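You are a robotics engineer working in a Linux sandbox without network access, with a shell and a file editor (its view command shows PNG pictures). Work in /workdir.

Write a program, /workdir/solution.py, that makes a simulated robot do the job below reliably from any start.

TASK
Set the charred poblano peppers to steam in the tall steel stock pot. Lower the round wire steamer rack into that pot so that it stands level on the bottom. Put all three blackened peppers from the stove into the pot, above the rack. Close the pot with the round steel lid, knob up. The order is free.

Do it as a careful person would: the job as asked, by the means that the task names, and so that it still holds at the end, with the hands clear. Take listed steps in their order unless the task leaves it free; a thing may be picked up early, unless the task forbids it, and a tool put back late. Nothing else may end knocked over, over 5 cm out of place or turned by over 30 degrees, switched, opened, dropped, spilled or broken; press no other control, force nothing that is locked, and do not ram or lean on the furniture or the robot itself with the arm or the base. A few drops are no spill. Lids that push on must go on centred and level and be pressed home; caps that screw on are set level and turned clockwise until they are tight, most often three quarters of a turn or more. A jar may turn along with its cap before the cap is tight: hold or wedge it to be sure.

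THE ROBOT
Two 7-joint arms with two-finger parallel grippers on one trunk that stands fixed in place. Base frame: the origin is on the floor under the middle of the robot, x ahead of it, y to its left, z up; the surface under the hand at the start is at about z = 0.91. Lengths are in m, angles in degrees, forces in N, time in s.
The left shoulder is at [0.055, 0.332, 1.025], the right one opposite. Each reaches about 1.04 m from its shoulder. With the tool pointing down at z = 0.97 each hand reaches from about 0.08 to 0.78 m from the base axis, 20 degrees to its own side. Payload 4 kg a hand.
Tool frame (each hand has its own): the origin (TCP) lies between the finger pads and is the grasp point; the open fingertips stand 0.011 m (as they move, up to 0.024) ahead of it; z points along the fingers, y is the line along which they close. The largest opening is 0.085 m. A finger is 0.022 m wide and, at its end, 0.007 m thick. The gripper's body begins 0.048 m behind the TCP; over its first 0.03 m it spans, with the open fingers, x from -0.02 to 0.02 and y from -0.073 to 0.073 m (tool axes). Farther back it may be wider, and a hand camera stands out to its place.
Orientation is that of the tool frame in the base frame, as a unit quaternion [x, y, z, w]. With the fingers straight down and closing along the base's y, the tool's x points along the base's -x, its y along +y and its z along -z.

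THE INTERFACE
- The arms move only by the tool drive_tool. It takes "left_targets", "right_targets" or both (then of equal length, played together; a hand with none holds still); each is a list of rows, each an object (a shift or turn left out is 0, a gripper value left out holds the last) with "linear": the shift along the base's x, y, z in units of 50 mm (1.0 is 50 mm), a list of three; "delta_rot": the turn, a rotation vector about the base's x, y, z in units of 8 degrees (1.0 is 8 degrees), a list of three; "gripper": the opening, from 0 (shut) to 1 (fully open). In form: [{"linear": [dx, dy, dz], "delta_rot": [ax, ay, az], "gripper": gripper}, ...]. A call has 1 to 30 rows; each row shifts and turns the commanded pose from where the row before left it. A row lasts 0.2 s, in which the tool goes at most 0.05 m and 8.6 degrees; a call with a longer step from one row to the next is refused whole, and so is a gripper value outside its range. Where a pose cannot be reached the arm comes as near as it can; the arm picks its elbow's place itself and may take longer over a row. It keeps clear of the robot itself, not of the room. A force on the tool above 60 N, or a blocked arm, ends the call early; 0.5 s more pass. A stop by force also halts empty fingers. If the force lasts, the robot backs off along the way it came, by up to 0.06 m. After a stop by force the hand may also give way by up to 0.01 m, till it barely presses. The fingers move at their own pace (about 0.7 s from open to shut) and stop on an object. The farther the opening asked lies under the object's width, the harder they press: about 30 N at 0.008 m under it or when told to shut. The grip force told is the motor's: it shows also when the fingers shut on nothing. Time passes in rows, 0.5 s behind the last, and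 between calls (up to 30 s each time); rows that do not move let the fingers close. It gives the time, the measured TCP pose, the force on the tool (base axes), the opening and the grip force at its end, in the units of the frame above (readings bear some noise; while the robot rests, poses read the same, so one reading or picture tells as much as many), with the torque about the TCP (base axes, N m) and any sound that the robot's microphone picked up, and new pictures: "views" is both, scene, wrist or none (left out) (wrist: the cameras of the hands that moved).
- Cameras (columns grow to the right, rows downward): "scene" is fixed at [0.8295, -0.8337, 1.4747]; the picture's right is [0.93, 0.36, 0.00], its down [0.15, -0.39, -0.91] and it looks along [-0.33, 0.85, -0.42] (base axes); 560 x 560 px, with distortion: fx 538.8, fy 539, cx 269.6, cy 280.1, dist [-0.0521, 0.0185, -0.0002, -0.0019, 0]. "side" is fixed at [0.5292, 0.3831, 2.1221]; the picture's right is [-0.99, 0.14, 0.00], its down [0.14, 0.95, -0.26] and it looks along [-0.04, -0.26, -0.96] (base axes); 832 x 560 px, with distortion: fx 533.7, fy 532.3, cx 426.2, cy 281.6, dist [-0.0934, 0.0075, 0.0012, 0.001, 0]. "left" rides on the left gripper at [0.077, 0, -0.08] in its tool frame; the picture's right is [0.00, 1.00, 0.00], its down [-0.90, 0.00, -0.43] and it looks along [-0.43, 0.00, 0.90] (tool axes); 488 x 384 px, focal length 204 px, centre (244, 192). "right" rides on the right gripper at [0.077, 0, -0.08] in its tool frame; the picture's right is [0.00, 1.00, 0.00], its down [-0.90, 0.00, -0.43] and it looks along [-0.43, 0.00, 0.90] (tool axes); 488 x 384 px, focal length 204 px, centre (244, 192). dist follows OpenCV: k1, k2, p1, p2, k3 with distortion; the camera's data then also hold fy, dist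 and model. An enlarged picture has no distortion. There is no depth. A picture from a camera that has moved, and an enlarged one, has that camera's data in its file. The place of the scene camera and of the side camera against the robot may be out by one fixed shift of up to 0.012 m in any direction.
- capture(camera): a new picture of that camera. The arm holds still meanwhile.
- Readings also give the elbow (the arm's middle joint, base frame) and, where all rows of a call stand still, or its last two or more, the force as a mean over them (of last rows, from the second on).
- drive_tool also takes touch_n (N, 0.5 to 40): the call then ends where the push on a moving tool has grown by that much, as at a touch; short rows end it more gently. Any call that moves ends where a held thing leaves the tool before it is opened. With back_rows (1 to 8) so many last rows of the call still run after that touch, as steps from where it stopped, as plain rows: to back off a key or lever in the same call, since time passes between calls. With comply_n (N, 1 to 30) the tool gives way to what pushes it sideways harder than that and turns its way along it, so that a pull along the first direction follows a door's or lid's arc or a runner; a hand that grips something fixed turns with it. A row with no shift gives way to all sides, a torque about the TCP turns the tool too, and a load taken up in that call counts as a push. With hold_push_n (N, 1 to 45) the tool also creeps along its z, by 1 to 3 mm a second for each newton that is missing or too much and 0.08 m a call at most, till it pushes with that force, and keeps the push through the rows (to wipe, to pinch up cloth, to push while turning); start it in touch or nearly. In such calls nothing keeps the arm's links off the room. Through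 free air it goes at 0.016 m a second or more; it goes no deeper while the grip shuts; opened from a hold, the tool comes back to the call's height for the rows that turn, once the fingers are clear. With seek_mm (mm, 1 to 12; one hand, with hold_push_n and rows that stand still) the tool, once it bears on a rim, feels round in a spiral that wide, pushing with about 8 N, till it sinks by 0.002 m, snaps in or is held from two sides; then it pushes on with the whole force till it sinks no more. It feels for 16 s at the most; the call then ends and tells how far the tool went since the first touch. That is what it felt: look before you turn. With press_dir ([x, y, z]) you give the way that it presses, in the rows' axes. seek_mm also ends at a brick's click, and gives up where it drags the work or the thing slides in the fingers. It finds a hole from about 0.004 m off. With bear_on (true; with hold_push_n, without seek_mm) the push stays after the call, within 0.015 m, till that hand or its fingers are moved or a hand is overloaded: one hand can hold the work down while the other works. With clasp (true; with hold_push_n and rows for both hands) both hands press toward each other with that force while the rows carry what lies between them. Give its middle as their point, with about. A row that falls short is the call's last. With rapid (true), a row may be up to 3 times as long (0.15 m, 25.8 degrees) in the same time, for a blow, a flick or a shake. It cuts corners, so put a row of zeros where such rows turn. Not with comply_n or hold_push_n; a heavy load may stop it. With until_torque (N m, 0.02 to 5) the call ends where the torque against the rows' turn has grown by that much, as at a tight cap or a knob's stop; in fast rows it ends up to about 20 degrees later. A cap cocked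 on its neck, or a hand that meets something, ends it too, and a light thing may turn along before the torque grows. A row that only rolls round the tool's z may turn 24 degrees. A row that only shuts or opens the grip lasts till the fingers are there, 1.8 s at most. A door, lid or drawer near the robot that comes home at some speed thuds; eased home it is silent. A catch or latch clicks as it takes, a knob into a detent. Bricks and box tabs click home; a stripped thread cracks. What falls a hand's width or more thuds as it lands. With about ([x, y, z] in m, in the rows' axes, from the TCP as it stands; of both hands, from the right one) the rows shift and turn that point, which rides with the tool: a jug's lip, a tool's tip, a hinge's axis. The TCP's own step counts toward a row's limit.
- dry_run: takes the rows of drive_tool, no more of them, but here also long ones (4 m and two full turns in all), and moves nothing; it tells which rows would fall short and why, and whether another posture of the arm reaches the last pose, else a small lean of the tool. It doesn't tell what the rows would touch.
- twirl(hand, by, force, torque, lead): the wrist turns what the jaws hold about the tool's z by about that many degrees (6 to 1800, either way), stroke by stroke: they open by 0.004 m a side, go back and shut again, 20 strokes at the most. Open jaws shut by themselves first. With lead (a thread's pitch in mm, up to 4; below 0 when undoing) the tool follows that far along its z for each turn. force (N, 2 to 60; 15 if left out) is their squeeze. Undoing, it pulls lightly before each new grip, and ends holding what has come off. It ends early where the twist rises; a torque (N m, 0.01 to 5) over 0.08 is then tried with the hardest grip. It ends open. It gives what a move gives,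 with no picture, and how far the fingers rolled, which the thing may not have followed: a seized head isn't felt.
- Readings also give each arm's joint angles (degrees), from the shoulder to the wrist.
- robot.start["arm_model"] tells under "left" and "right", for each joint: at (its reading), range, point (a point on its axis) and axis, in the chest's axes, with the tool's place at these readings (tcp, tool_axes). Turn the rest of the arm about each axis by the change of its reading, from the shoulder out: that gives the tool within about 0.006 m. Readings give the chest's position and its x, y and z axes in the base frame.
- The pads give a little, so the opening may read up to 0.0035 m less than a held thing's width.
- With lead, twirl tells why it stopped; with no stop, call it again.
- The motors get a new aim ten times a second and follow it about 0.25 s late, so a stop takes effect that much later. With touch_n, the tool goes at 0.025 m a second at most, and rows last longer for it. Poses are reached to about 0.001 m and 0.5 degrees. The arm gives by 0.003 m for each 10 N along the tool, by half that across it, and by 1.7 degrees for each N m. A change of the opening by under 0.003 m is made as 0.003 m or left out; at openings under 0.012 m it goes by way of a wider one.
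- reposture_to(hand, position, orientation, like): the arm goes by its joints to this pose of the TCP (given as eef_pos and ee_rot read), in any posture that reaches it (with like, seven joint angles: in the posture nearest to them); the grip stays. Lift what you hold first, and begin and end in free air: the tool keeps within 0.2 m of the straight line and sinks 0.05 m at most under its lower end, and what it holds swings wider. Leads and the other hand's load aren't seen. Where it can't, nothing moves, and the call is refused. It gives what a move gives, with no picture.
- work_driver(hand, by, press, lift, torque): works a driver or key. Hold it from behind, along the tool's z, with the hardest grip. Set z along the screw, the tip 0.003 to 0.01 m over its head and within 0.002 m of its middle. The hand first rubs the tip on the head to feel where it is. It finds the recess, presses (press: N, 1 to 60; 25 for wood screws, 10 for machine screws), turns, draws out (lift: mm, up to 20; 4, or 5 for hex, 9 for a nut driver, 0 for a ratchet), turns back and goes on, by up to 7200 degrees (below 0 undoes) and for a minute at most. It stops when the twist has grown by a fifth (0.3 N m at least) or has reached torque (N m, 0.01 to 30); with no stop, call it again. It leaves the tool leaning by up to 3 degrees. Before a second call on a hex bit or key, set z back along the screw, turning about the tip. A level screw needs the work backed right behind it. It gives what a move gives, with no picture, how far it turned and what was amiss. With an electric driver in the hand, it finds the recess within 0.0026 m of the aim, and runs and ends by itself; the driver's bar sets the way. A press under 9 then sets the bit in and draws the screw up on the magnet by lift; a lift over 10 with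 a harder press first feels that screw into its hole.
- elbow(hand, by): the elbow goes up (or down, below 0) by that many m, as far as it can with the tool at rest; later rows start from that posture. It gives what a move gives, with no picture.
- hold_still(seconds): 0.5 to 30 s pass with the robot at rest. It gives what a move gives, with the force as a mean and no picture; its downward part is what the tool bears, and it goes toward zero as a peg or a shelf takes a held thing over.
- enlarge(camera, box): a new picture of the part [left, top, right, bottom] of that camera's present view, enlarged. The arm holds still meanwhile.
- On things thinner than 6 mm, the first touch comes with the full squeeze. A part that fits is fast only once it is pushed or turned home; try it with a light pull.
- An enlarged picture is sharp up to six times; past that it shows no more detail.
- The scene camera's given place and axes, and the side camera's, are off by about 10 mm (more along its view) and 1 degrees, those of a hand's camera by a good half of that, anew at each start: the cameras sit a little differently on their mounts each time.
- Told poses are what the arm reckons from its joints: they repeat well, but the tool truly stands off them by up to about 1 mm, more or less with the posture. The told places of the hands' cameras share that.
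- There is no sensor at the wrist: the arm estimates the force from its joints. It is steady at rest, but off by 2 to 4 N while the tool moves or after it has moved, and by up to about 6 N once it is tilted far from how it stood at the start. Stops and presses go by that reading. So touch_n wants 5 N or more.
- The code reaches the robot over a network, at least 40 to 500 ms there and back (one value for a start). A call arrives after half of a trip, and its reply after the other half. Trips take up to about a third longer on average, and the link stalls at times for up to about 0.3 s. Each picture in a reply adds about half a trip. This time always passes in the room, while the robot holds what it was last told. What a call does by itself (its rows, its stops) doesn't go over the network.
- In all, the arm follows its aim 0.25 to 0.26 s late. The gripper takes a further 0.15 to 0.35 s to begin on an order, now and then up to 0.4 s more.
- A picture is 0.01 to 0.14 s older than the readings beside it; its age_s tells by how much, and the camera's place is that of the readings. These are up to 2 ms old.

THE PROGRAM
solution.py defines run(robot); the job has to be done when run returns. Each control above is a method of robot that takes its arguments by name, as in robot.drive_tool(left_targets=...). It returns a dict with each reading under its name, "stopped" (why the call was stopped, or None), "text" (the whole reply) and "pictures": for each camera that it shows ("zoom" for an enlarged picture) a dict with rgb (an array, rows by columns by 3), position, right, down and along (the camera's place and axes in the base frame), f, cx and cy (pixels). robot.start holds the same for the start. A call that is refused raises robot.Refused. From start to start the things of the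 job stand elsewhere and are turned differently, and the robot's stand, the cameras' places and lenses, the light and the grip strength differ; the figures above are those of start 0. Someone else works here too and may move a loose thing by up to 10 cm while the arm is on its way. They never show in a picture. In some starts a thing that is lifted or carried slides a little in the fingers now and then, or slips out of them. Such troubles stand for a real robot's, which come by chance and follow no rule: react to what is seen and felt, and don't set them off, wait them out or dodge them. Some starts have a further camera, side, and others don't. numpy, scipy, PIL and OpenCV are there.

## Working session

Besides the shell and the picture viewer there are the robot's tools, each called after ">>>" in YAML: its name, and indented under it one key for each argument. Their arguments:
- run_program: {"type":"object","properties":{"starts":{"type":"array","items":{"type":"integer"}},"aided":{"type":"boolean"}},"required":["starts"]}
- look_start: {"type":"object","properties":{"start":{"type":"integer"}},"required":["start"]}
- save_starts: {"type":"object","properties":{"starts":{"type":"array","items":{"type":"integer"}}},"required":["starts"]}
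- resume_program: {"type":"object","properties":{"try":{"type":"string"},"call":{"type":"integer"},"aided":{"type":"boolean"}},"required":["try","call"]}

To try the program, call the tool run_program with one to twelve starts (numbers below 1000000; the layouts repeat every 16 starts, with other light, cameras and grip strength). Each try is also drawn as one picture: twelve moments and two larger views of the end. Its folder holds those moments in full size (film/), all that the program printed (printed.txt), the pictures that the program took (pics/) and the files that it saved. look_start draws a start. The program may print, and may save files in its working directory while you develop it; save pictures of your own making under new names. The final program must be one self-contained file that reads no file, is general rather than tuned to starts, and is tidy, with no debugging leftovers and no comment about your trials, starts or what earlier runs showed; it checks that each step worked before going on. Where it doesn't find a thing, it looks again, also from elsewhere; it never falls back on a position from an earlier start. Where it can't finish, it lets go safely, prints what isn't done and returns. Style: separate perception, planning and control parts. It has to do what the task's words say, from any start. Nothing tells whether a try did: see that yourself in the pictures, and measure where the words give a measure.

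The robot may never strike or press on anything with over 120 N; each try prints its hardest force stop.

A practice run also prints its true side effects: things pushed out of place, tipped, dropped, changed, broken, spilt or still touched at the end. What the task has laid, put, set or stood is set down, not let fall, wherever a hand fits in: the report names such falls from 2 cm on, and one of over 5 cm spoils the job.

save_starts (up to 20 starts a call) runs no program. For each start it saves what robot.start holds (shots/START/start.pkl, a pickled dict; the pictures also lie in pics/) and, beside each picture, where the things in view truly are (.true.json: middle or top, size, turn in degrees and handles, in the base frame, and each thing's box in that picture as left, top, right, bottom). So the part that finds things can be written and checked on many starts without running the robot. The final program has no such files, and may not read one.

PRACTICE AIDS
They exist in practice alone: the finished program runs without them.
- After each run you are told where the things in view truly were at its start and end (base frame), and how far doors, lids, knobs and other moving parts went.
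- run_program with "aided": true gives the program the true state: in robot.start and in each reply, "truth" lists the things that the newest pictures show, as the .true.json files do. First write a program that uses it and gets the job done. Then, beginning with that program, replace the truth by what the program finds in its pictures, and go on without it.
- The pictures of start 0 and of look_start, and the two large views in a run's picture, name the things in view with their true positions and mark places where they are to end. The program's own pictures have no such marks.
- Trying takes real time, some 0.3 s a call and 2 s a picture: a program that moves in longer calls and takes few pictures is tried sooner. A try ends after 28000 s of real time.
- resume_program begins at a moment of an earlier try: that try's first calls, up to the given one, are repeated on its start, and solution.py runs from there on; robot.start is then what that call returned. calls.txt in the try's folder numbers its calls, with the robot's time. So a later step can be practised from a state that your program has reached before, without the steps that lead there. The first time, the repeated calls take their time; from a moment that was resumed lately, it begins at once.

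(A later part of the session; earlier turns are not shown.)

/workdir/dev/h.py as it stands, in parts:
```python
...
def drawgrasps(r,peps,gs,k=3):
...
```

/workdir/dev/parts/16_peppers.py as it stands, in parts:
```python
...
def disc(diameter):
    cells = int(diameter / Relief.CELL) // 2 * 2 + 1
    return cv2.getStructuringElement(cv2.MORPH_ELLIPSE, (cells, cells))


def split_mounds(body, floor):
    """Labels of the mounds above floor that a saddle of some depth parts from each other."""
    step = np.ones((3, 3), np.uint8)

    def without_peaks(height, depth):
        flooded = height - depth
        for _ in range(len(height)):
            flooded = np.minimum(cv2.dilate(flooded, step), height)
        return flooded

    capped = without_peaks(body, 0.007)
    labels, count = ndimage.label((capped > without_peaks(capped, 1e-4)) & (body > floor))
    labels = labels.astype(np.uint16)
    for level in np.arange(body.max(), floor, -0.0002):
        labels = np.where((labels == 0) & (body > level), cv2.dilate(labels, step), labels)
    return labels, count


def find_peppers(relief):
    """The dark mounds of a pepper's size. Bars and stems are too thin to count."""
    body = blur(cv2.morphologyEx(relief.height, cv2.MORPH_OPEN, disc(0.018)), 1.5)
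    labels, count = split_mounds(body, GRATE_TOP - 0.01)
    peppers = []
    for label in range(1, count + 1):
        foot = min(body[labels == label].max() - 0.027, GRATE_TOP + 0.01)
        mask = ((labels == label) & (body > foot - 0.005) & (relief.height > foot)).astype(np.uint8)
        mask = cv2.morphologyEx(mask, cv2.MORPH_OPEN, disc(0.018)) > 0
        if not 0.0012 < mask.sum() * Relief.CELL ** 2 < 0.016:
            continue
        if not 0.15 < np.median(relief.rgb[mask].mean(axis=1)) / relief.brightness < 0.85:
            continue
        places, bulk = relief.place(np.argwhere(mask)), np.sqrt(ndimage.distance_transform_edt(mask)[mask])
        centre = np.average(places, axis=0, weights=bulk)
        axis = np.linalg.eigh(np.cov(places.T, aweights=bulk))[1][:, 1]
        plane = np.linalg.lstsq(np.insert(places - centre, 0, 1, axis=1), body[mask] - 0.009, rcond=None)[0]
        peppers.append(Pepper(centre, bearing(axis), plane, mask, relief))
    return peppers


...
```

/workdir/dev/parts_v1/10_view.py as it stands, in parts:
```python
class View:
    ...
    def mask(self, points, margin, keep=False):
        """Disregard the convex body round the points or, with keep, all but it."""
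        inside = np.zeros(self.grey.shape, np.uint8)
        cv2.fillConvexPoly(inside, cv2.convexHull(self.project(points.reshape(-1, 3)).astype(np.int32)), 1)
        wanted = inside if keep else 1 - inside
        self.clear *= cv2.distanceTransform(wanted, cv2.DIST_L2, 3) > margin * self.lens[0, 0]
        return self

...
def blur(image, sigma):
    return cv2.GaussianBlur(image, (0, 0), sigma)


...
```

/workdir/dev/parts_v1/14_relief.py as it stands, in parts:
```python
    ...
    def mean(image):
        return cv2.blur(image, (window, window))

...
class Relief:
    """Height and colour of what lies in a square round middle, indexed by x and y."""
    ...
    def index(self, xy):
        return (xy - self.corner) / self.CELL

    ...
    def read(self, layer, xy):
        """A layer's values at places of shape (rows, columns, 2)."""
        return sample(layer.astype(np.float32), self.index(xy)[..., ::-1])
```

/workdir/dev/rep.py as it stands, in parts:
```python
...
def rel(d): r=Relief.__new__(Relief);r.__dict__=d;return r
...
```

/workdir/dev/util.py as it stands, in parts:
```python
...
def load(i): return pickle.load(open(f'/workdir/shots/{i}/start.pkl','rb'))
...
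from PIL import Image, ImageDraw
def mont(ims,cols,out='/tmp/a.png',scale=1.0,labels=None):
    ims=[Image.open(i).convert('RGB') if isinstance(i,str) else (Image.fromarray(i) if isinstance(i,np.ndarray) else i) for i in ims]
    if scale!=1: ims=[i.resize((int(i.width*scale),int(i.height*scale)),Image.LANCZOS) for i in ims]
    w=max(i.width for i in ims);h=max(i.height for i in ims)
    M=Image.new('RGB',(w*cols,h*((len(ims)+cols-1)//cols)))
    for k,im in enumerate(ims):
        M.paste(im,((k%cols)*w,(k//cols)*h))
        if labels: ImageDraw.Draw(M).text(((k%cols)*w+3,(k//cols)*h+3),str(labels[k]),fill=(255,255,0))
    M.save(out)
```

```bash
cd /workdir/dev; cat parts/30_arm.py parts/38_scout.py
```

```text
class Arm:
    """Moves one arm and takes pictures with its camera."""

    def __init__(self, robot, side):
        self.robot, self.side = robot, side
        self.reach = Reach(robot.start, side)
        self.reply = robot.start
        self.mount = np.zeros(6)
        self.aim = FULL_OPENING     # the opening last asked for
        self.grasp = None           # where and how the thing in the hand was taken
        model = robot.start["arm_model"][side]
        self.pose = self._measured(np.copysign(180, model["at"][6] * model["axis"][6][2]))
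        self.home = Pose(at(self.reach.shoulder + [0.36, np.copysign(0.08, self.pose.pos[1]), 0], TRAVEL_Z), 0, (10, 0))

    def _measured(self, near_yaw):
        axes = Rotation.from_quat(self.reply[f"{self.side}_ee_rot"]).as_matrix()
        return Pose.from_axes(self.reply[f"{self.side}_eef_pos"], axes, near_yaw)

    @property
    def opening(self):
        return self.reply[f"{self.side}_gripper_width"]

    @property
    def grip_force(self):
        return self.reply[f"{self.side}_grasp_force"]

    def _drive(self, rows, **options):
        self.reply = self.robot.drive_tool(**{f"{self.side}_targets": rows}, **options)
        return self.reply["stopped"]

    def _steps(self, start, goal, stride, eased):
        """Poses from start to goal, each within reach and one row from the last."""
        turn = abs(goal.yaw - start.yaw) + np.linalg.norm(goal.lean - start.lean)
        count = max(np.linalg.norm(goal.pos - start.pos) / stride, turn / 7.0)
        shares = np.linspace(0, 1, int(count * (1.5 if eased else 1)) + 2)[1:]
        if eased:
            shares = shares ** 2 * (3 - 2 * shares)
        return [self.reach.fit(start.toward(goal, share)) for share in shares]

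    def move(self, *goals, stride=0.045, touch=None):
        """Go through the goals on straight lines. Gives why it stopped short, or None."""
        path, start = [self.pose], self.pose
        for goal in goals:
            for step in self._steps(start, goal, stride, eased=touch is None):
                last = path[-1]
                parts = int(np.degrees(Rotation.from_matrix(step.axes @ last.axes.T).magnitude()) / 7.9) + 1
                path += [last.toward(step, (k + 1) / parts) for k in range(parts)]
            start = goal
        options = {} if touch is None else {"touch_n": touch}
        for first in range(0, len(path) - 1, 30):
            leg = path[first:first + 31]
            rows = [{"linear": ((b.pos - a.pos) / 0.05).tolist(),
                     "delta_rot": (Rotation.from_matrix(b.axes @ a.axes.T).as_rotvec(degrees=True) / 8).tolist()}
                    for a, b in zip(leg, leg[1:])]
            stopped = self._drive(rows, **options)
            measured = self._measured(leg[len(leg) // 2].yaw)
            if stopped or np.linalg.norm(measured.pos - leg[-1].pos) > 0.006:
                self.pose = measured
                return stopped or "fell short"
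            self.pose = leg[-1]
        return None

    def go(self, *goals, **options):
        """Move where nothing should be in the way."""
        stopped = self.move(*goals, **options)
        if stopped:
            raise Trouble(f"the {self.side} arm stopped: {stopped}")

    def travel(self, goal, height=CLEAR_Z, stride=0.045):
        """Rise above the pot's rim, cross over and come down to the goal."""
        way = [self.pose.at_height(height)] if self.pose.pos[2] < height - 0.001 else []
        if goal.pos[2] < height - 0.001:
            way.append(goal.at_height(height))
        self.go(*way, goal, stride=stride)

    def lower(self, goal, early=0.015, beyond=0.012):
        """Sink toward the goal till something bears the load. Gives the height of that over the goal."""
        z = goal.pos[2]
        if not self.move(goal.at_height(min(z + early, self.pose.pos[2])), stride=0.005, touch=TOUCH):
            self.move(goal.at_height(z - beyond), stride=0.002, touch=TOUCH)
        return self.pose.pos[2] - z

    def feel_for_seat(self):
        """Press down lightly and feel round till the held thing sinks into its seat."""
        self._drive([{}] * 3, hold_push_n=8, seek_mm=10, press_dir=[0, 0, -1])
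        self.pose = self._measured(self.pose.yaw)

    def grip(self, opening):
        self.aim = float(np.clip(opening, 0, FULL_OPENING))
        self._drive([{"gripper": self.aim / FULL_OPENING}])

    def squeeze(self, force):
        """Close in small steps till the fingers press with that force, or can press no harder."""
        while self.grip_force < force and self.aim > max(self.opening - 0.009, 0.015):
            self.grip(self.aim - (0.0031 if self.grip_force < 10 else 0.001))

    def release(self):
        """Open a little and draw the fingers out along themselves."""
        self.grip(np.clip(self.grasp.opening, self.opening + 0.005, self.opening + 0.012))
        self.grasp = None
        self.move(self.pose.backed_off(0.035), stride=0.015)

    def rise(self):
        self.move(self.pose.at_height(TRAVEL_Z), stride=0.025)

    def let_go(self):
        """Set what is still held back where it came from, and withdraw."""
        if self.grasp:
            away = self.pose.pos - self.grasp.pose.pos
            if self.grip_force > 5 and self.opening > 0.0025 and np.linalg.norm(away) > 0.008:
                if np.linalg.norm(away[:2]) > 0.01:
                    self.rise()
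                    self.move(self.grasp.pose.at_height(TRAVEL_Z), stride=0.025)
                self.lower(self.grasp.pose)
            self.release()
        self.rise()
        self.grip(FULL_OPENING)
        self.move(self.home)

    def look(self, target=None, radius=None):
        """A picture from here; with a target, enlarged to a level circle round it."""
        if target is None:
            return View(self.robot.capture(camera=self.side)["pictures"][self.side], self.opening, self.mount)
        seen = (self.pose.local(ring(radius)[:, 0] + target) - CAMERA_PLACE) @ CAMERA_AXES
        pixels = np.clip(FOCAL * seen[:, :2] / np.maximum(seen[:, 2:], 0.01) + PICTURE_SIZE / 2, 0, PICTURE_SIZE)
        box = np.concatenate([pixels.min(axis=0), pixels.max(axis=0)]).astype(int).tolist()
        return View(self.robot.enlarge(camera=self.side, box=box)["pictures"]["zoom"], self.opening, self.mount)

    def scan(self, target, radius, camera_z, baseline):
        """Pictures of a target from over it and from six places round about."""
        views = []
        for shift in [np.zeros(2)] + [baseline * unit(angle) for angle in range(15, 360, 60)]:
            self.travel(self.reach.viewpoint(target, camera_z, shift))
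            views.append(self.look(target, radius))
        return views

    def calibrate(self):
        """Find how the camera sits on its bracket from pictures of whatever lies ahead."""
        middle = at(self.reach.shoulder * [1, 0.85, 1] + [0.49, 0, 0], 1.30)
        for attempt in range(3):
            views = []
            for x, y, yaw, lean in ((0, 0, 0, 25), (0, 0, 65, 25), (0, 0.08, 0, 25), (-0.06, 0, 0, 8),
                                    (0.03, 0, 0, 45), (0, -0.04, -65, 25)):
                aim = Pose(middle + [x, y - 0.08 * attempt, 0], yaw, (lean, 0))
                self.travel(aim.to(aim.pos - aim.axes @ CAMERA_PLACE))
                views.append(self.look())
            self.mount, agreeing = calibrate(views)
            if agreeing > 80:
                return
        raise Trouble(f"the {self.side} camera could not be calibrated")

    def unwind(self):
        """Turn the camera outward and take the posture with all joints mid-range."""
        x, y, _ = self.pose.pos
        self.move(Pose((x, y, TRAVEL_Z), self.pose.yaw / 2))
        self.reply = self.robot.reposture_to(
            hand=self.side, position=self.home.pos.tolist(), like=[0, 10, 0, 80, 0, 80, 0],
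            orientation=Rotation.from_matrix(self.home.axes).as_quat().tolist())
        self.pose = self._measured(0)


class Scout:
    """Takes the hand cameras to where things are and keeps what they saw."""
    SURVEYS = (((0.5, 0.35), (0.75, 0.3), (0.72, 0.03), (0.5, 0.03)),
               ((0.42, 0.12), (0.62, 0.18), (0.85, 0.15), (0.8, 0.45), (0.55, 0.52), (0.6, -0.12)))
    PEPPER_AREAS = ((0.62, -0.31), (0.5, -0.1), (0.75, -0.1), (0.62, -0.55), (0.6, 0.15))
    SURE = 0.3

    def __init__(self, left, right):
        self.left, self.right = left, right
        self.last_seen = {}
        self.survey = []
        self.loose_peppers = []

    @property
    def pot(self):
        return self.last_seen[POT.name]

    def inspect(self, arm, kind, near):
        """A close look for a thing at about the given place."""
        for _ in range(2):
            target = at(near, kind.z)
            arm.travel(arm.reach.viewpoint(target, 1.31 if kind is POT else 1.25))
            seen = find_standing(arm.look(target, kind.radius + 0.03), kind, near, 0.03)
            note('inspect', kind, seen)
            if seen.score > self.SURE and abs(seen.pos[2] - kind.z) < 0.012:
                if kind is POT:
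                    arm.mount[2] += seen.pos[2] - kind.z    # the rim's known height corrects the camera's depth
                    note('mount', arm.mount.copy(), arm.side)
                self.last_seen[kind.name] = seen._replace(pos=at(seen.pos, kind.z))
                return True
            near = find_round([arm.look()], kind, near[:2], 0.13)[0].pos
        return False

    def locate(self, kind):
        """Find a thing: where it was, else in the survey of the worktop, else in new surveys."""
        arm = self.left
        if kind.name in self.last_seen and self.inspect(arm, kind, self.last_seen[kind.name].pos):
            return self.last_seen[kind.name]
        for targets in (None,) + self.SURVEYS:
            if targets:
                self.survey = []
                for target in targets:
                    arm.travel(arm.reach.viewpoint(at(target, 1.0), 1.31))
                    self.survey.append(arm.look())
            guesses = find_round(self.survey, kind, (0.62, 0.22), (0.32, 0.4), 8) if self.survey else []
            if any(self.inspect(arm, kind, guess.pos) for guess in guesses[:2]):
                return self.last_seen[kind.name]
        raise Trouble(f"the {kind.name} was not found")

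    def follow_pot(self, view):
        """Take the pot's place from a view past a held thing, where that view is clear enough."""
        seen = find_round([view], POT, self.pot.pos[:2], 0.12)[0]
        note('pot', seen, self.pot)
        if seen.score > 0.4:
            self.last_seen[POT.name] = seen

    def held(self, view, kind, held):
        """How a thing lies in the left hand now."""
        pose = self.left.pose
        seen = find_tilted([view], kind, held.carried_by(pose))
        note('in hand', seen, held.carried_by(pose))
        if seen.score < self.SURE:
            raise Trouble(f"the {kind.name} is not where it should be in the hand")
        return seen.held_by(pose)

    def rack_is_in(self):
        """Whether the rack's rods are seen level in the pot, as high as its feet hold them."""
        pot = self.locate(POT)
        view = self.left.look(pot.pos, 0.14)
        seen = find_round([view], RACK._replace(z=POT_FLOOR + RACK_HEIGHT), pot.pos[:2], 0.015)[0]
        note('rack in pot', seen, seen.match(view, RACK_RODS))
        return seen.match(view, RACK_RODS) > self.SURE

    def lid_on_pot(self):
        """The lid, if it lies on the pot in any way."""
        self.left.travel(self.left.reach.viewpoint(self.pot.pos, 1.32))
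        view = self.left.look(self.pot.pos, 0.15)
        seen = find_tilted([view], LID, find_round([view], LID._replace(z=RIM_Z + 0.003), self.pot.pos[:2], 0.1)[0])
        knob = seen.match(view, LID_KNOB)
        note('lid on pot', seen, knob, self.pot)
        return seen if min(seen.score, knob) > self.SURE else None

    def contents(self):
        arm = self.right
        if not self.inspect(arm, POT, self.pot.pos):
            arm.travel(arm.home)
            self.locate(POT)
            self.left.travel(self.left.home)
        contents = Contents(arm.scan(self.pot.pos, 0.13, 1.31, 0.025), self.pot)
        note('contents', contents)
        return contents

    def _scan_peppers(self, middle, half, camera_z, baseline, step):
        views = self.right.scan(at(middle, 0.97), half - 0.01, camera_z, baseline)
        for view in views:
            view.mask(self.pot.points(np.vstack([ring(POT_OUTER), ring(POT_OUTER, WORKTOP - RIM_Z)])), 0.02)
        relief = Relief(views, middle, half, np.arange(WORKTOP - 0.015, 1.02, step))
        found = find_peppers(relief)
        note('wide' if half > 0.2 else 'close', relief, found)
        return found

    def _pepper_leads(self):
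        yield self.loose_peppers
        for area in self.PEPPER_AREAS:
            yield self._scan_peppers(area, 0.25, 1.31, 0.05, 0.004)

    def peppers(self):
        """Peppers outside the pot, seen from close by: where some were left, else after a search."""
        for leads in self._pepper_leads():
            for lead in leads:
                middle = np.mean([other.centre for other in leads
                                  if np.linalg.norm(other.centre - lead.centre) < 0.14], axis=0)
                self.loose_peppers = self._scan_peppers(middle, 0.135, 1.25, 0.035, 0.0025)
                whole = [pepper for pepper in self.loose_peppers if np.linalg.norm(pepper.centre - middle) < 0.08]
                if whole:
                    return whole
        raise Trouble("no further pepper was found")
```

```bash
cd /workdir/dev; cat parts/40_job.py; cat rec.py; cat build.sh; cat rep.py; cat trial.py
```

```text
class Job:
    """The steps of the job. The left hand takes rack and lid, the right hand the peppers."""
    TRIES = 5
    PEPPER_GRIP = 24.5

    def __init__(self, robot):
        self.left, self.right = Arm(robot, "left"), Arm(robot, "right")
        self.scout = Scout(self.left, self.right)
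        self.troubles = (Trouble, robot.Refused)
        self.contents = None
        self.peppers_in = 0
        self.laid = False

    def persist(self, attempt, has_worked):
        """Make attempts at a step till a look shows that it is done."""
        for _ in range(self.TRIES):
            try:
                attempt()
            except self.troubles as trouble:
                print(f"Looking again, as {trouble}.")
                note('TROUBLE', str(trouble))
                self.let_go()
            if has_worked():
                return
        raise Trouble("too many attempts have failed")

    def let_go(self):
        for arm in sorted((self.left, self.right), key=lambda arm: arm.grasp is not None):
            arm.let_go()

    def prepare(self):
        for arm in (self.left, self.right):
            arm.unwind()
            arm.calibrate()
            arm.travel(arm.home)

    def reach_for(self, arm, grasp, has_stayed):
        """Put the open fingers round a thing, after a last look that it is still there."""
        hover = grasp.pose.backed_off(0.05)
        arm.grip(grasp.opening)
        arm.travel(hover.at_height(max(hover.pos[2], CLEAR_Z)))
        arm.go(hover, stride=0.005, touch=2 * TOUCH)
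        if not has_stayed(arm.look()):
            raise Trouble("the thing to take has moved")
        arm.grasp = grasp
        if arm.move(grasp.pose, stride=0.005, touch=TOUCH):
            if arm.pose.pos[2] > grasp.pose.pos[2] + 0.006:
                raise Trouble("the fingers met something")
            arm.go(arm.pose.backed_off(0.002))

    def take_round(self, kind, seen, plan):
        """Pick up the rack or the lid. Gives how it lies in the hand."""
        def has_stayed(view):
            now = find_tilted([view], kind, seen)
            note('hover', now, seen)
            return now.score > Scout.SURE and np.linalg.norm((now.pos - seen.pos)[:2]) < 0.005

        arm = self.left
        grasp = plan(arm.reach, seen, self.scout.pot)
        note('grasp', grasp)
        self.reach_for(arm, grasp, has_stayed)
        arm.grip(0)
        note('width', arm.opening, arm.grip_force, grasp.width)
        if abs(arm.opening - grasp.width) > 0.008:
            raise Trouble(f"the grip missed the {kind.name}")
        held = seen.held_by(arm.pose)
        arm.go(arm.pose.at_height(TRAVEL_Z + 0.01), stride=0.025)
        return held

    def put_rack(self):
        arm, scout = self.left, self.scout
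        held = self.take_round(RACK, scout.locate(RACK), plan_rack_pinch)
        landing = plan_rack_landing(arm.reach, held, scout.pot)[1]
        for _ in range(3):
            arm.go(landing.at_height(TRAVEL_Z), stride=0.025)
            view, planned = arm.look(), landing
            held = scout.held(view, RACK, held)
            scout.follow_pot(view)
            landing = plan_rack_landing(arm.reach, held, scout.pot)[1]
            if np.linalg.norm(landing.pos - planned.pos) < 0.006:
                break
        note('landing', landing)
        arm.go(landing.at_height(TRAVEL_Z - 0.02))
        gap = arm.lower(landing)
        note('gap', gap)
        if gap > 0.025:
            raise Trouble("the rack did not get to the bottom")
        arm.release()
        arm.go(landing.at_height(RIM_Z), landing.at_height(TRAVEL_Z), stride=0.025)
        arm.grip(FULL_OPENING)

    def take_pepper(self, pepper, grasp):
        """Pick up a pepper, tightening again as it settles. Gives its underside in the tool frame."""
        def has_stayed(view):
            note('dark', dark_share(view, pepper))
            return dark_share(view, pepper) > 0.65

        arm = self.right
        self.reach_for(arm, grasp, has_stayed)
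        arm.grip(grasp.width + 0.002)
        underside = arm.pose.local(pepper.underside)
        for z in (arm.pose.pos[2] + 0.01, arm.pose.pos[2] + 0.035, TRAVEL_Z):
            arm.squeeze(self.PEPPER_GRIP)
            note('width', arm.opening, arm.grip_force, grasp.width)
            if arm.opening < 0.025:
                raise Trouble("the grip missed the pepper")
            arm.go(arm.pose.at_height(z), stride=0.025)
        return underside

    def put_pepper(self):
        scout = self.scout
        self.laid = False
        pepper, grasp = plan_pepper_pinch(self.right.reach, scout.peppers(), scout.pot)
        note('pinch', grasp)
        underside = self.take_pepper(pepper, grasp)
        for margin in (0.014, 0.03):
            if self.lay_pepper(underside, margin):
                scout.loose_peppers = [other for other in scout.loose_peppers if other is not pepper]
                self.laid = True
                return
        raise Trouble("the pepper did not get down to the rack")

    def lay_pepper(self, underside, margin):
        """Take the held pepper down into the pot and let it go there, if it gets far enough."""
        arm, scout = self.right, self.scout

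        def plan():
            landing = plan_pepper_landing(arm.reach, underside, min(arm.opening + 0.012, FULL_OPENING),
                                          scout.pot, self.contents, self.peppers_in < 2, margin)
            return landing, landing.to(at(scout.pot.pos - landing.axes @ underside.mean(axis=0), TRAVEL_Z))

        arm.squeeze(self.PEPPER_GRIP)
        arm.go(plan()[1], stride=0.025)
        scout.follow_pot(arm.look())
        landing, entry = plan()
        note('landing', landing, arm.opening, arm.grip_force)
        arm.squeeze(self.PEPPER_GRIP)
        arm.go(entry, stride=0.025)
        if not arm.move(entry.at_height(RIM_Z), landing.at_height(landing.pos[2] + 0.05), stride=0.005, touch=TOUCH):
            arm.lower(landing, beyond=0.03)
        note('gap', arm.pose.pos[2] - landing.pos[2])
        down = arm.pose.pos[2] < landing.pos[2] + 0.04
        if down:
            arm.release()
        arm.go(arm.pose.at_height(RIM_Z), entry, stride=0.025)
        if down:
            arm.grip(FULL_OPENING)
        return down

    def pot_has_filled(self):
        before, self.contents = self.contents, self.scout.contents()
        return self.laid or self.contents.bulk > before.bulk + 30e-6

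    def put_lid(self):
        arm, watcher, scout = self.left, self.right, self.scout
        scout.locate(POT)
        held = self.take_round(LID, scout.locate(LID), plan_knob_pinch)
        watcher.travel(watcher.reach.viewpoint(scout.pot.pos, 1.32, stand_off=0.24))
        yaw = arm.reach.heading(scout.pot.pos)
        arm.go(pose_for(held, scout.pot.pos, yaw).at_height(TRAVEL_Z + 0.01), stride=0.025)
        held = scout.held(arm.look(), LID, held)
        view = watcher.look(scout.pot.pos, 0.15).mask(held.carried_by(arm.pose).points(LID.outline), 0.015)
        seen = find_round([view], POT, scout.pot.pos[:2], 0.11)[0]
        note('watcher', seen, scout.pot)
        if np.linalg.norm(seen.pos - scout.pot.pos) > 0.015:
            raise Trouble("the pot has moved")
        landing = pose_for(held, scout.pot.pos, yaw)
        arm.go(landing.at_height(TRAVEL_Z + 0.01))
        gap = arm.lower(landing, early=0.02, beyond=0.015)
        note('gap', gap)
        if 0.0065 < gap < 0.02:
            arm.feel_for_seat()
            note('gap after seek', arm.pose.pos - landing.pos, arm.reply['text'][-200:])
        if arm.pose.pos[2] > landing.pos[2] + 0.02:
            raise Trouble("the lid did not get down to the pot")
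        arm.release()
        arm.grip(FULL_OPENING)
        watcher.travel(watcher.home)

    def pot_is_closed(self):
        """Whether the lid sits in its seat. One that lies askew on the pot is taken off again."""
        arm, lid = self.left, self.scout.lid_on_pot()
        if lid is None:
            return False
        if lid.tilt < 1.5 and lid.pos[2] < RIM_Z + 0.0065:
            return True
        held = self.take_round(LID, lid, plan_knob_pinch)
        rest = self.scout.last_seen[LID.name].pos
        arm.grasp = arm.grasp._replace(pose=pose_for(held, rest, arm.reach.heading(rest)))
        arm.let_go()
        return False

    def place_rack(self):
        self.scout.locate(POT)
        self.persist(self.put_rack, self.scout.rack_is_in)
        self.left.travel(self.left.home)
        self.contents = self.scout.contents()

    def place_pepper(self):
        self.persist(self.put_pepper, self.pot_has_filled)
        self.peppers_in += 1

    def place_lid(self):
        self.right.travel(self.right.home)
        self.persist(self.put_lid, self.pot_is_closed)
        self.left.travel(self.left.home)


def run(robot):
    job = Job(robot)
    steps = [("setting up the cameras", job.prepare), ("the rack", job.place_rack),
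             *((f"pepper {number}", job.place_pepper) for number in (1, 2, 3)), ("the lid", job.place_lid)]
    try:
        while steps:
            steps[0][1]()
            steps.pop(0)
        print("The peppers lie on the rack in the pot, and the lid is on.")
    except job.troubles as trouble:
        print(f"Not done, as {trouble}: {', '.join(name for name, _ in steps)}.")
        job.let_go()


import pickle, sys, time, traceback
np.set_printoptions(precision=4, suppress=True, linewidth=200)
LOG=[]
class Rec:
    def __init__(s, robot):
        s._r=robot; s.start=robot.start; s.Refused=robot.Refused; s.width={'left':0.085,'right':0.085}; s.n=0; s.clock=0
    def __getattr__(s,name):
        f=getattr(s._r,name)
        def call(**kw):
            r=f(**kw); s.n+=1
            for h in s.width:
                s.width[h]=r.get(h+'_gripper_width',s.width[h])
            s.clock=r.get('clock',s.clock)
            fr=sys._getframe(1); st=[]
            while fr and len(st)<8: st.append(fr.f_code.co_name); fr=fr.f_back
            e=dict(n=s.n,call=name,stack=st,clock=s.clock,kw={k:(v if 'targets' not in k else len(v)) for k,v in kw.items()},width=dict(s.width),
                   reply={k:v for k,v in r.items() if k not in('pictures',)})
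            if r.get('pictures'):
                p=dict(list(r['pictures'].values())[0]); p['png']=cv2.imencode('.png',p.pop('rgb'))[1]; e['pic']=p
            LOG.append(e)
            return r
        return call
def _plain(v):
    if isinstance(v,(Relief,Contents)): return {k:_plain(x) for k,x in v.__dict__.items()}
    if isinstance(v,Pepper): return {k:x for k,x in v._asdict().items() if k!='relief'}
    if isinstance(v,Kind): return v.name
    if hasattr(v,'_asdict'): return {k:_plain(x) for k,x in v._asdict().items()}
    if isinstance(v,(list,tuple)): return [_plain(x) for x in v]
    if isinstance(v,View): return None
    if isinstance(v,(np.ndarray,np.generic,int,float,str,bool,type(None))): return v
    return type(v).__name__
def note(tag,*v): LOG.append(dict(note=tag,v=_plain(v)))
_cal=calibrate
def calibrate(views):
    r=_cal(views); note('mount',r[0].copy(),r[1]); return r
_run=run
def run(robot):
    try: _run(Rec(robot))
    except Exception: print(traceback.format_exc()[-450:])
    finally: pickle.dump(LOG,open('log.pkl','wb'))
#!/bin/sh
cd /workdir; cat dev/parts/*.py dev/rec.py > solution.py; python -m py_compile solution.py && wc -l solution.py
from h import *
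NM={'steamer rack':'rack','tamale pot':'pot','tamale pot lid':'lid'}
def key(t):
    if 'centre' not in t: return None
    if t['name'] in NM: return NM[t['name']]
    if t['name'].startswith('charred'): return {0.045:'A',0.053:'B',0.09:'C'}.get(t['size'][1],str(t['size']))
def fmt(v):
        if 'score' in v: return 'S(%s tilt %.1f yaw %.0f sc %.2f)'%(v['pos'].round(4),np.degrees(np.arccos(min(1,v['axes'][2,2]))),bearing(v['axes'][:,0]),v['score'])
        if 'lean' in v: return 'P(%s %.0f %s)'%(v['pos'].round(4),v['yaw'],v['lean'].round(1))
        if 'bulk' in v: return 'bulk %.0f'%(v['bulk']*1e6)
        if 'mask' in v: return 'pep(%s %s ax %.0f a %.0f)'%(v['centre'].round(3),np.round(v.get('top',v.get('plane')),3),v['axis'],v['mask'].sum()*Relief.CELL**2*1e4)
        if 'height' in v: return ''
        return ' '.join(k+' '+fmt(x) for k,x in v.items())
    if isinstance(v,list): return ' '.join(fmt(x) for x in v)
    if isinstance(v,(float,np.floating)): return '%.4f'%v
    return str(v)
def report(run,notes=True,lo=0,hi=1e9):
    st={};n=0;print('==',run)
    for e in getlog(run):
        n=e.get('n',n);P=print if lo<=n<=hi else (lambda *a:None)
        if 'note' in e:
            if notes and e['note']!='mount': P('  ',n,e['note'],fmt(e['v']))
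            continue
        r=e['reply']
        if r.get('stopped'):
            h='left' if 'left_targets' in e['kw'] else 'right'
            P('  ',n,'STOP',[s for s in e['stack'] if s not in('_drive','move','run')][:2],r['stopped'][:70],np.round(r[h+'_eef_pos'],4),np.round(r[h+'_force'],1))
        if 'out of reach' in r['text']: P('  ',n,'REACH')
        for t in r.get('truth') or []:
            k=key(t)
            if not k: continue
            c=np.array(t['centre']);o=st.get(k)
            if o is not None and (np.linalg.norm(c-o[0])>0.0025 or abs(t['tilt']-o[1])>1.5): P('  ',n,'  truth',k,c,'yaw',t['yaw'],'tilt',t['tilt'])
            if o is None or np.linalg.norm(c-o[0])>0.0025 or abs(t['tilt']-o[1])>1.5: st[k]=(c,t['tilt'])
def rel(d): r=Relief.__new__(Relief);r.__dict__=d;return r
def notes(log,tag): return [e['v'] for e in log if e.get('note')==tag]
def byn(log,n): return [e for e in log if e.get('n')==n][0]
def mounts(log):
    m=notes(log,'mount');c=[x for x in m if not isinstance(x[1],str)];M={'left':c[0][0],'right':c[-1][0]}
    for x in m:
        if isinstance(x[1],str): M[x[1]]=x[0]
    return M
if __name__=='__main__':
    for r in sys.argv[1:]:
        a=r.split(':');report(a[0],True,*map(int,a[1:]))
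def showrel(v,k=2,gs=()):
    r=rel(v[0]);P=[Pepper(relief=r,**p) for p in v[1]];return drawgrasps(r,P,gs,k)
def overlay(V,kind,S,c=(255,0,0)):
    im=gam(V.rgb).copy();im[V.clear<0.5]//=2
    for p in V.project(S.points(kind.outline)).astype(int): cv2.circle(im,tuple(p.tolist()),0,c,-1)
    return im

def run(robot):
    rng=np.random.default_rng(int(abs(robot.start['pictures']['right']['rgb'].sum()))%100000)
    job=Job(robot);arm=job.right;sc=job.scout
    job.prepare();sc.locate(POT);job.left.travel(job.left.home)
    home=None
    for k in range(22):
        try:
            peps=sc.peppers()
            if home is None: home=np.mean([p.centre for p in peps],axis=0)
            big=max(peps,key=lambda p:p.mask.sum())
            pick=[big] if k%3!=1 else [peps[rng.integers(len(peps))]]
            note('TRIAL',k)
            pepper,grasp=plan_pepper_pinch(arm.reach,pick,sc.pot);note('pinch',grasp,pepper)
            under=job.take_pepper(pepper,grasp)
            arm.squeeze(job.PEPPER_GRIP)
            xy=home+rng.uniform([-0.05,-0.07],[0.14,0.04])
            arm.go(Pose(at(home+[0,0.1],TRAVEL_Z),arm.reach.heading(at(home,1))+rng.uniform(-100,100),(10,rng.uniform(-16,16))),stride=0.025)
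            arm.go(Pose(at(xy,TRAVEL_Z),arm.pose.yaw),stride=0.025)
            note('HELD',arm.opening,arm.grip_force)
            arm.move(arm.pose.at_height(1.01),stride=0.005,touch=6)
            arm.grip(FULL_OPENING);arm.grasp=None;arm.rise();sc.loose_peppers=[]
        except Trouble as t:
            note('TROUBLE',str(t));arm.let_go()
            if 'no further' in str(t): break
```

```bash
cd /workdir/dev; cat h.py | head -60; python - <<'E'
import re
p='parts/16_peppers.py'
s=open(p).read()
a=s.index('def split_mounds'); b=s.index('def find_peppers')
s=s[:a]+'''def split_mounds(body, floor):
    """Labels of the mounds above floor that a crease parts from each other."""
    (xx, xy), (_, yy) = (np.gradient(slope, Relief.CELL) for slope in np.gradient(blur(body, 2), Relief.CELL))
    hollowness = (xx + yy) / 2 + np.hypot((xx - yy) / 2, xy)
    bulging = ((hollowness < 60) & (body > floor)).astype(np.uint8)
    labels, count = ndimage.label(cv2.morphologyEx(bulging, cv2.MORPH_OPEN, disc(0.014)))
    gap, nearest = ndimage.distance_transform_edt(labels == 0, return_indices=True)
    return np.where((gap * Relief.CELL < 0.012) & (body > floor), labels[tuple(nearest)], 0), count


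'''+s[b:]
open(p,'w').write(s)
E
cat > t17.py <<'E'
from rep import *
D=pickle.load(open('scans.pkl','rb'))
rows=[]
for i,(run,n,k,r,tru) in enumerate(D):
    r=rel(r);P=find_peppers(r);half=len(r.height)*r.CELL/2;mid=r.corner+half
    body = blur(cv2.morphologyEx(r.height, cv2.MORPH_OPEN, disc(0.018)), 1.5)
    T={k:np.array(t['centre'][:2]) for k,t in tru.items()}
    for p in P:
        d=min(np.linalg.norm(p.centre-c) for c in T.values())
        rough=np.median(np.abs(r.height-body)[p.mask]); r2=np.mean(np.abs(r.height-body)[p.mask])
        col=np.median(r.rgb[p.mask],axis=0)
        rows.append((k,d<0.03,rough,r2,col.mean()/r.brightness,np.std(np.log(r.rgb[p.mask].mean(axis=1)+8)),run,n,p.centre,p.mask.sum()*r.CELL**2,body[p.mask].max()))
for k in('close','wide'):
    a=np.array([x[2:6] for x in rows if x[0]==k and x[1]])
    print(k,'true',len(a));print(np.percentile(a,[0,5,50,95,99,100],axis=0).round(4))
    for x in rows:
        if x[0]==k and not x[1]: print('  false',np.round(x[2:6],4),x[6:8],x[8].round(3),'%.4f %.3f'%x[9:11])
E
python t17.py
```

```text
import sys,glob,os,time
sys.path.insert(0,'/workdir/dev')
from util import *
for f in sorted(glob.glob('/workdir/dev/parts/*.py')): exec(compile(open(f).read(),f,'exec'))
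def getlog(run): return pickle.load(open(f'/workdir/runs/{run}/log.pkl','rb'))
def pic(e):
    p=dict(e['pic']); p['rgb']=cv2.imdecode(p['png'],cv2.IMREAD_UNCHANGED); return p
def view(e,mount=np.zeros(6)): return View(pic(e),e['width'][e['kw']['camera']],mount)
def shots(log,tag=None,cam=None): return [e for e in log if 'pic' in e and (tag is None or e['tag']==tag) and (cam is None or e['kw'].get('camera')==cam)]
def tr(e,name): return [t for t in e['reply']['truth'] if t['name']==name and 'centre' in t]
def gam(a,g=0.7): return (255*(np.clip(a,0,255)/255)**g).astype(np.uint8)
def col(h,lo=0.895,hi=1.02): return cv2.applyColorMap(np.clip((h-lo)/(hi-lo)*255,0,255).astype(np.uint8),cv2.COLORMAP_TURBO)[...,::-1].copy()
def up(a): return np.ascontiguousarray(a[::-1,::-1])
def drawgrasps(r,peps,gs,k=3):
    im=cv2.resize(up(gam(r.rgb,0.5)),None,fx=k,fy=k);n=len(r.height)
    hm=cv2.resize(up(col(r.height)),None,fx=k,fy=k,interpolation=cv2.INTER_NEAREST)
    px=lambda xy:((n-0.5-r.index(xy))[...,::-1]*k).astype(np.int32)
    for I in (im,hm):
        for p in peps:
            cs,_=cv2.findContours(cv2.resize(up(p.mask.astype(np.uint8)),None,fx=k,fy=k,interpolation=cv2.INTER_NEAREST),cv2.RETR_EXTERNAL,cv2.CHAIN_APPROX_NONE)
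            cv2.drawContours(I,cs,-1,(255,255,255),1);cv2.circle(I,tuple(px(p.centre).tolist()),3,(255,255,255),-1)
        for g in gs:
            for s in(-1,1):
                q=np.array([g.pose.pos[:2]+a*unit(g.pose.yaw)+s*b*unit(g.pose.yaw+90) for a,b in((-.011,g.opening/2),(.011,g.opening/2),(.011,g.opening/2+.013),(-.011,g.opening/2+.013))])
                cv2.polylines(I,[px(q)],True,(255,0,255),1)
    return im,hm
close true 240
[[0.0004 0.0007 0.2993 0.2364]
 [0.0007 0.0011 0.3438 0.2585]
 [0.0009 0.0018 0.4354 0.3938]
 [0.0017 0.0029 0.6087 0.5131]
 [0.0025 0.0048 0.6385 0.536 ]
 [0.0031 0.0053 0.6897 0.5481]]
  false [0.0008 0.0021 0.4505 0.3697] ('012_start0', 121) [ 0.702 -0.305] 0.0024 0.985
  false [0.0013 0.0035 0.4631 0.3489] ('012_start0', 184) [ 0.694 -0.311] 0.0013 0.979
  false [0.0025 0.0036 0.4699 0.3676] ('012_start0', 284) [ 0.693 -0.308] 0.0013 0.979
  false [0.0012 0.0028 0.4525 0.373 ] ('012_start0', 327) [ 0.69  -0.307] 0.0018 0.982
  false [0.0012 0.0025 0.475  0.3694] ('012_start0', 368) [ 0.692 -0.308] 0.0020 0.985
  false [0.0023 0.0046 0.382  0.3673] ('012_start0', 430) [ 0.688 -0.315] 0.0016 0.977
  false [0.0018 0.0034 0.3986 0.3582] ('012_start0', 482) [ 0.699 -0.312] 0.0027 0.984
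  false [0.0021 0.003  0.3896 0.3257] ('012_start0', 562) [ 0.729 -0.291] 0.0017 0.979
  false [0.0018 0.0027 0.3842 0.3281] ('012_start0', 586) [ 0.73  -0.284] 0.0020 0.984
  false [0.0015 0.0028 0.3976 0.3322] ('012_start0', 617) [ 0.731 -0.284] 0.0022 0.984
  false [0.0022 0.0029 0.38   0.3265] ('012_start0', 655) [ 0.735 -0.287] 0.0018 0.982
  false [0.0025 0.0048 0.3855 0.3388] ('012_start0', 703) [ 0.726 -0.282] 0.0017 0.977
  false [0.0012 0.002  0.4245 0.3212] ('012_start19', 188) [ 0.663 -0.419] 0.0014 0.988
  false [0.0025 0.0037 0.331  0.2858] ('012_start19', 188) [ 0.675 -0.283] 0.0018 0.969
  false [0.0049 0.0107 0.8031 0.1532] ('012_start19', 216) [0.518 0.274] 0.0019 0.967
  false [0.0055 0.0162 0.6548 0.2042] ('012_start19', 250) [0.568 0.216] 0.0025 0.969
  false [0.0033 0.0077 0.659  0.1985] ('012_start19', 264) [0.561 0.219] 0.0032 0.972
  false [0.0011 0.002  0.5905 0.4516] ('012_start21', 172) [ 0.705 -0.323] 0.0043 0.992
  false [0.0014 0.0032 0.3531 0.3728] ('012_start21', 392) [ 0.852 -0.298] 0.0042 0.989
  false [0.0019 0.0038 0.7112 0.4803] ('012_start21', 738) [ 0.669 -0.333] 0.0018 0.994
  false [0.0011 0.0044 0.3976 0.406 ] ('012_start21', 941) [ 0.762 -0.294] 0.0021 1.012
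  false [0.0015 0.0041 0.3753 0.5017] ('012_start21', 941) [ 0.854 -0.288] 0.0013 0.990
  false [0.0009 0.0028 0.5354 0.3416] ('012_start21', 991) [ 0.602 -0.297] 0.0023 0.989
  false [0.0008 0.0025 0.5317 0.3426] ('012_start21', 1024) [ 0.604 -0.294] 0.0024 0.991
wide true 124
[[0.0005 0.0011 0.2459 0.1631]
 [0.0007 0.0015 0.299  0.2316]
 [0.0011 0.0019 0.379  0.3736]
 [0.0018 0.0038 0.5343 0.4809]
 [0.0024 0.0041 0.6008 0.5202]
 [0.0029 0.006  0.6529 0.5962]]
  false [0.0016 0.0024 0.266  0.5734] ('007_start5', 92) [ 0.766 -0.305] 0.0013 0.949
  false [0.0041 0.0126 0.7907 0.2321] ('012_start19', 202) [0.495 0.291] 0.0028 0.969
  false [0.0015 0.0032 0.5273 0.2574] ('012_start21', 977) [ 0.6   -0.296] 0.0021 0.990
```

```bash
cd /workdir/dev; cat > t18.py <<'E'
from rep import *
D=pickle.load(open('scans.pkl','rb'))
want=[('012_start0',121),('012_start0',562),('012_start19',188),('012_start21',172),('012_start21',392),('012_start21',991)]
ims=[]
for run,n,k,r,tru in D:
    if (run,n) in want:
        r=rel(r);P=find_peppers(r);im,hm=drawgrasps(r,P,[],2)
        for nm,t in tru.items():
            q=((len(r.height)-0.5-r.index(np.array(t['centre'][:2])))[::-1]*2).astype(int)
            cv2.putText(im,nm+' %.3f'%t['centre'][2],tuple(q.tolist()),0,0.5,(255,255,0),1)
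        ims.append(np.vstack([im,hm]))
W=np.hstack(ims[:3]);W2=np.hstack(ims[3:6])
cv2.imwrite('/tmp/a.png',np.vstack([W,W2])[...,::-1])
E
python t18.py
```

```text
(no output)
```

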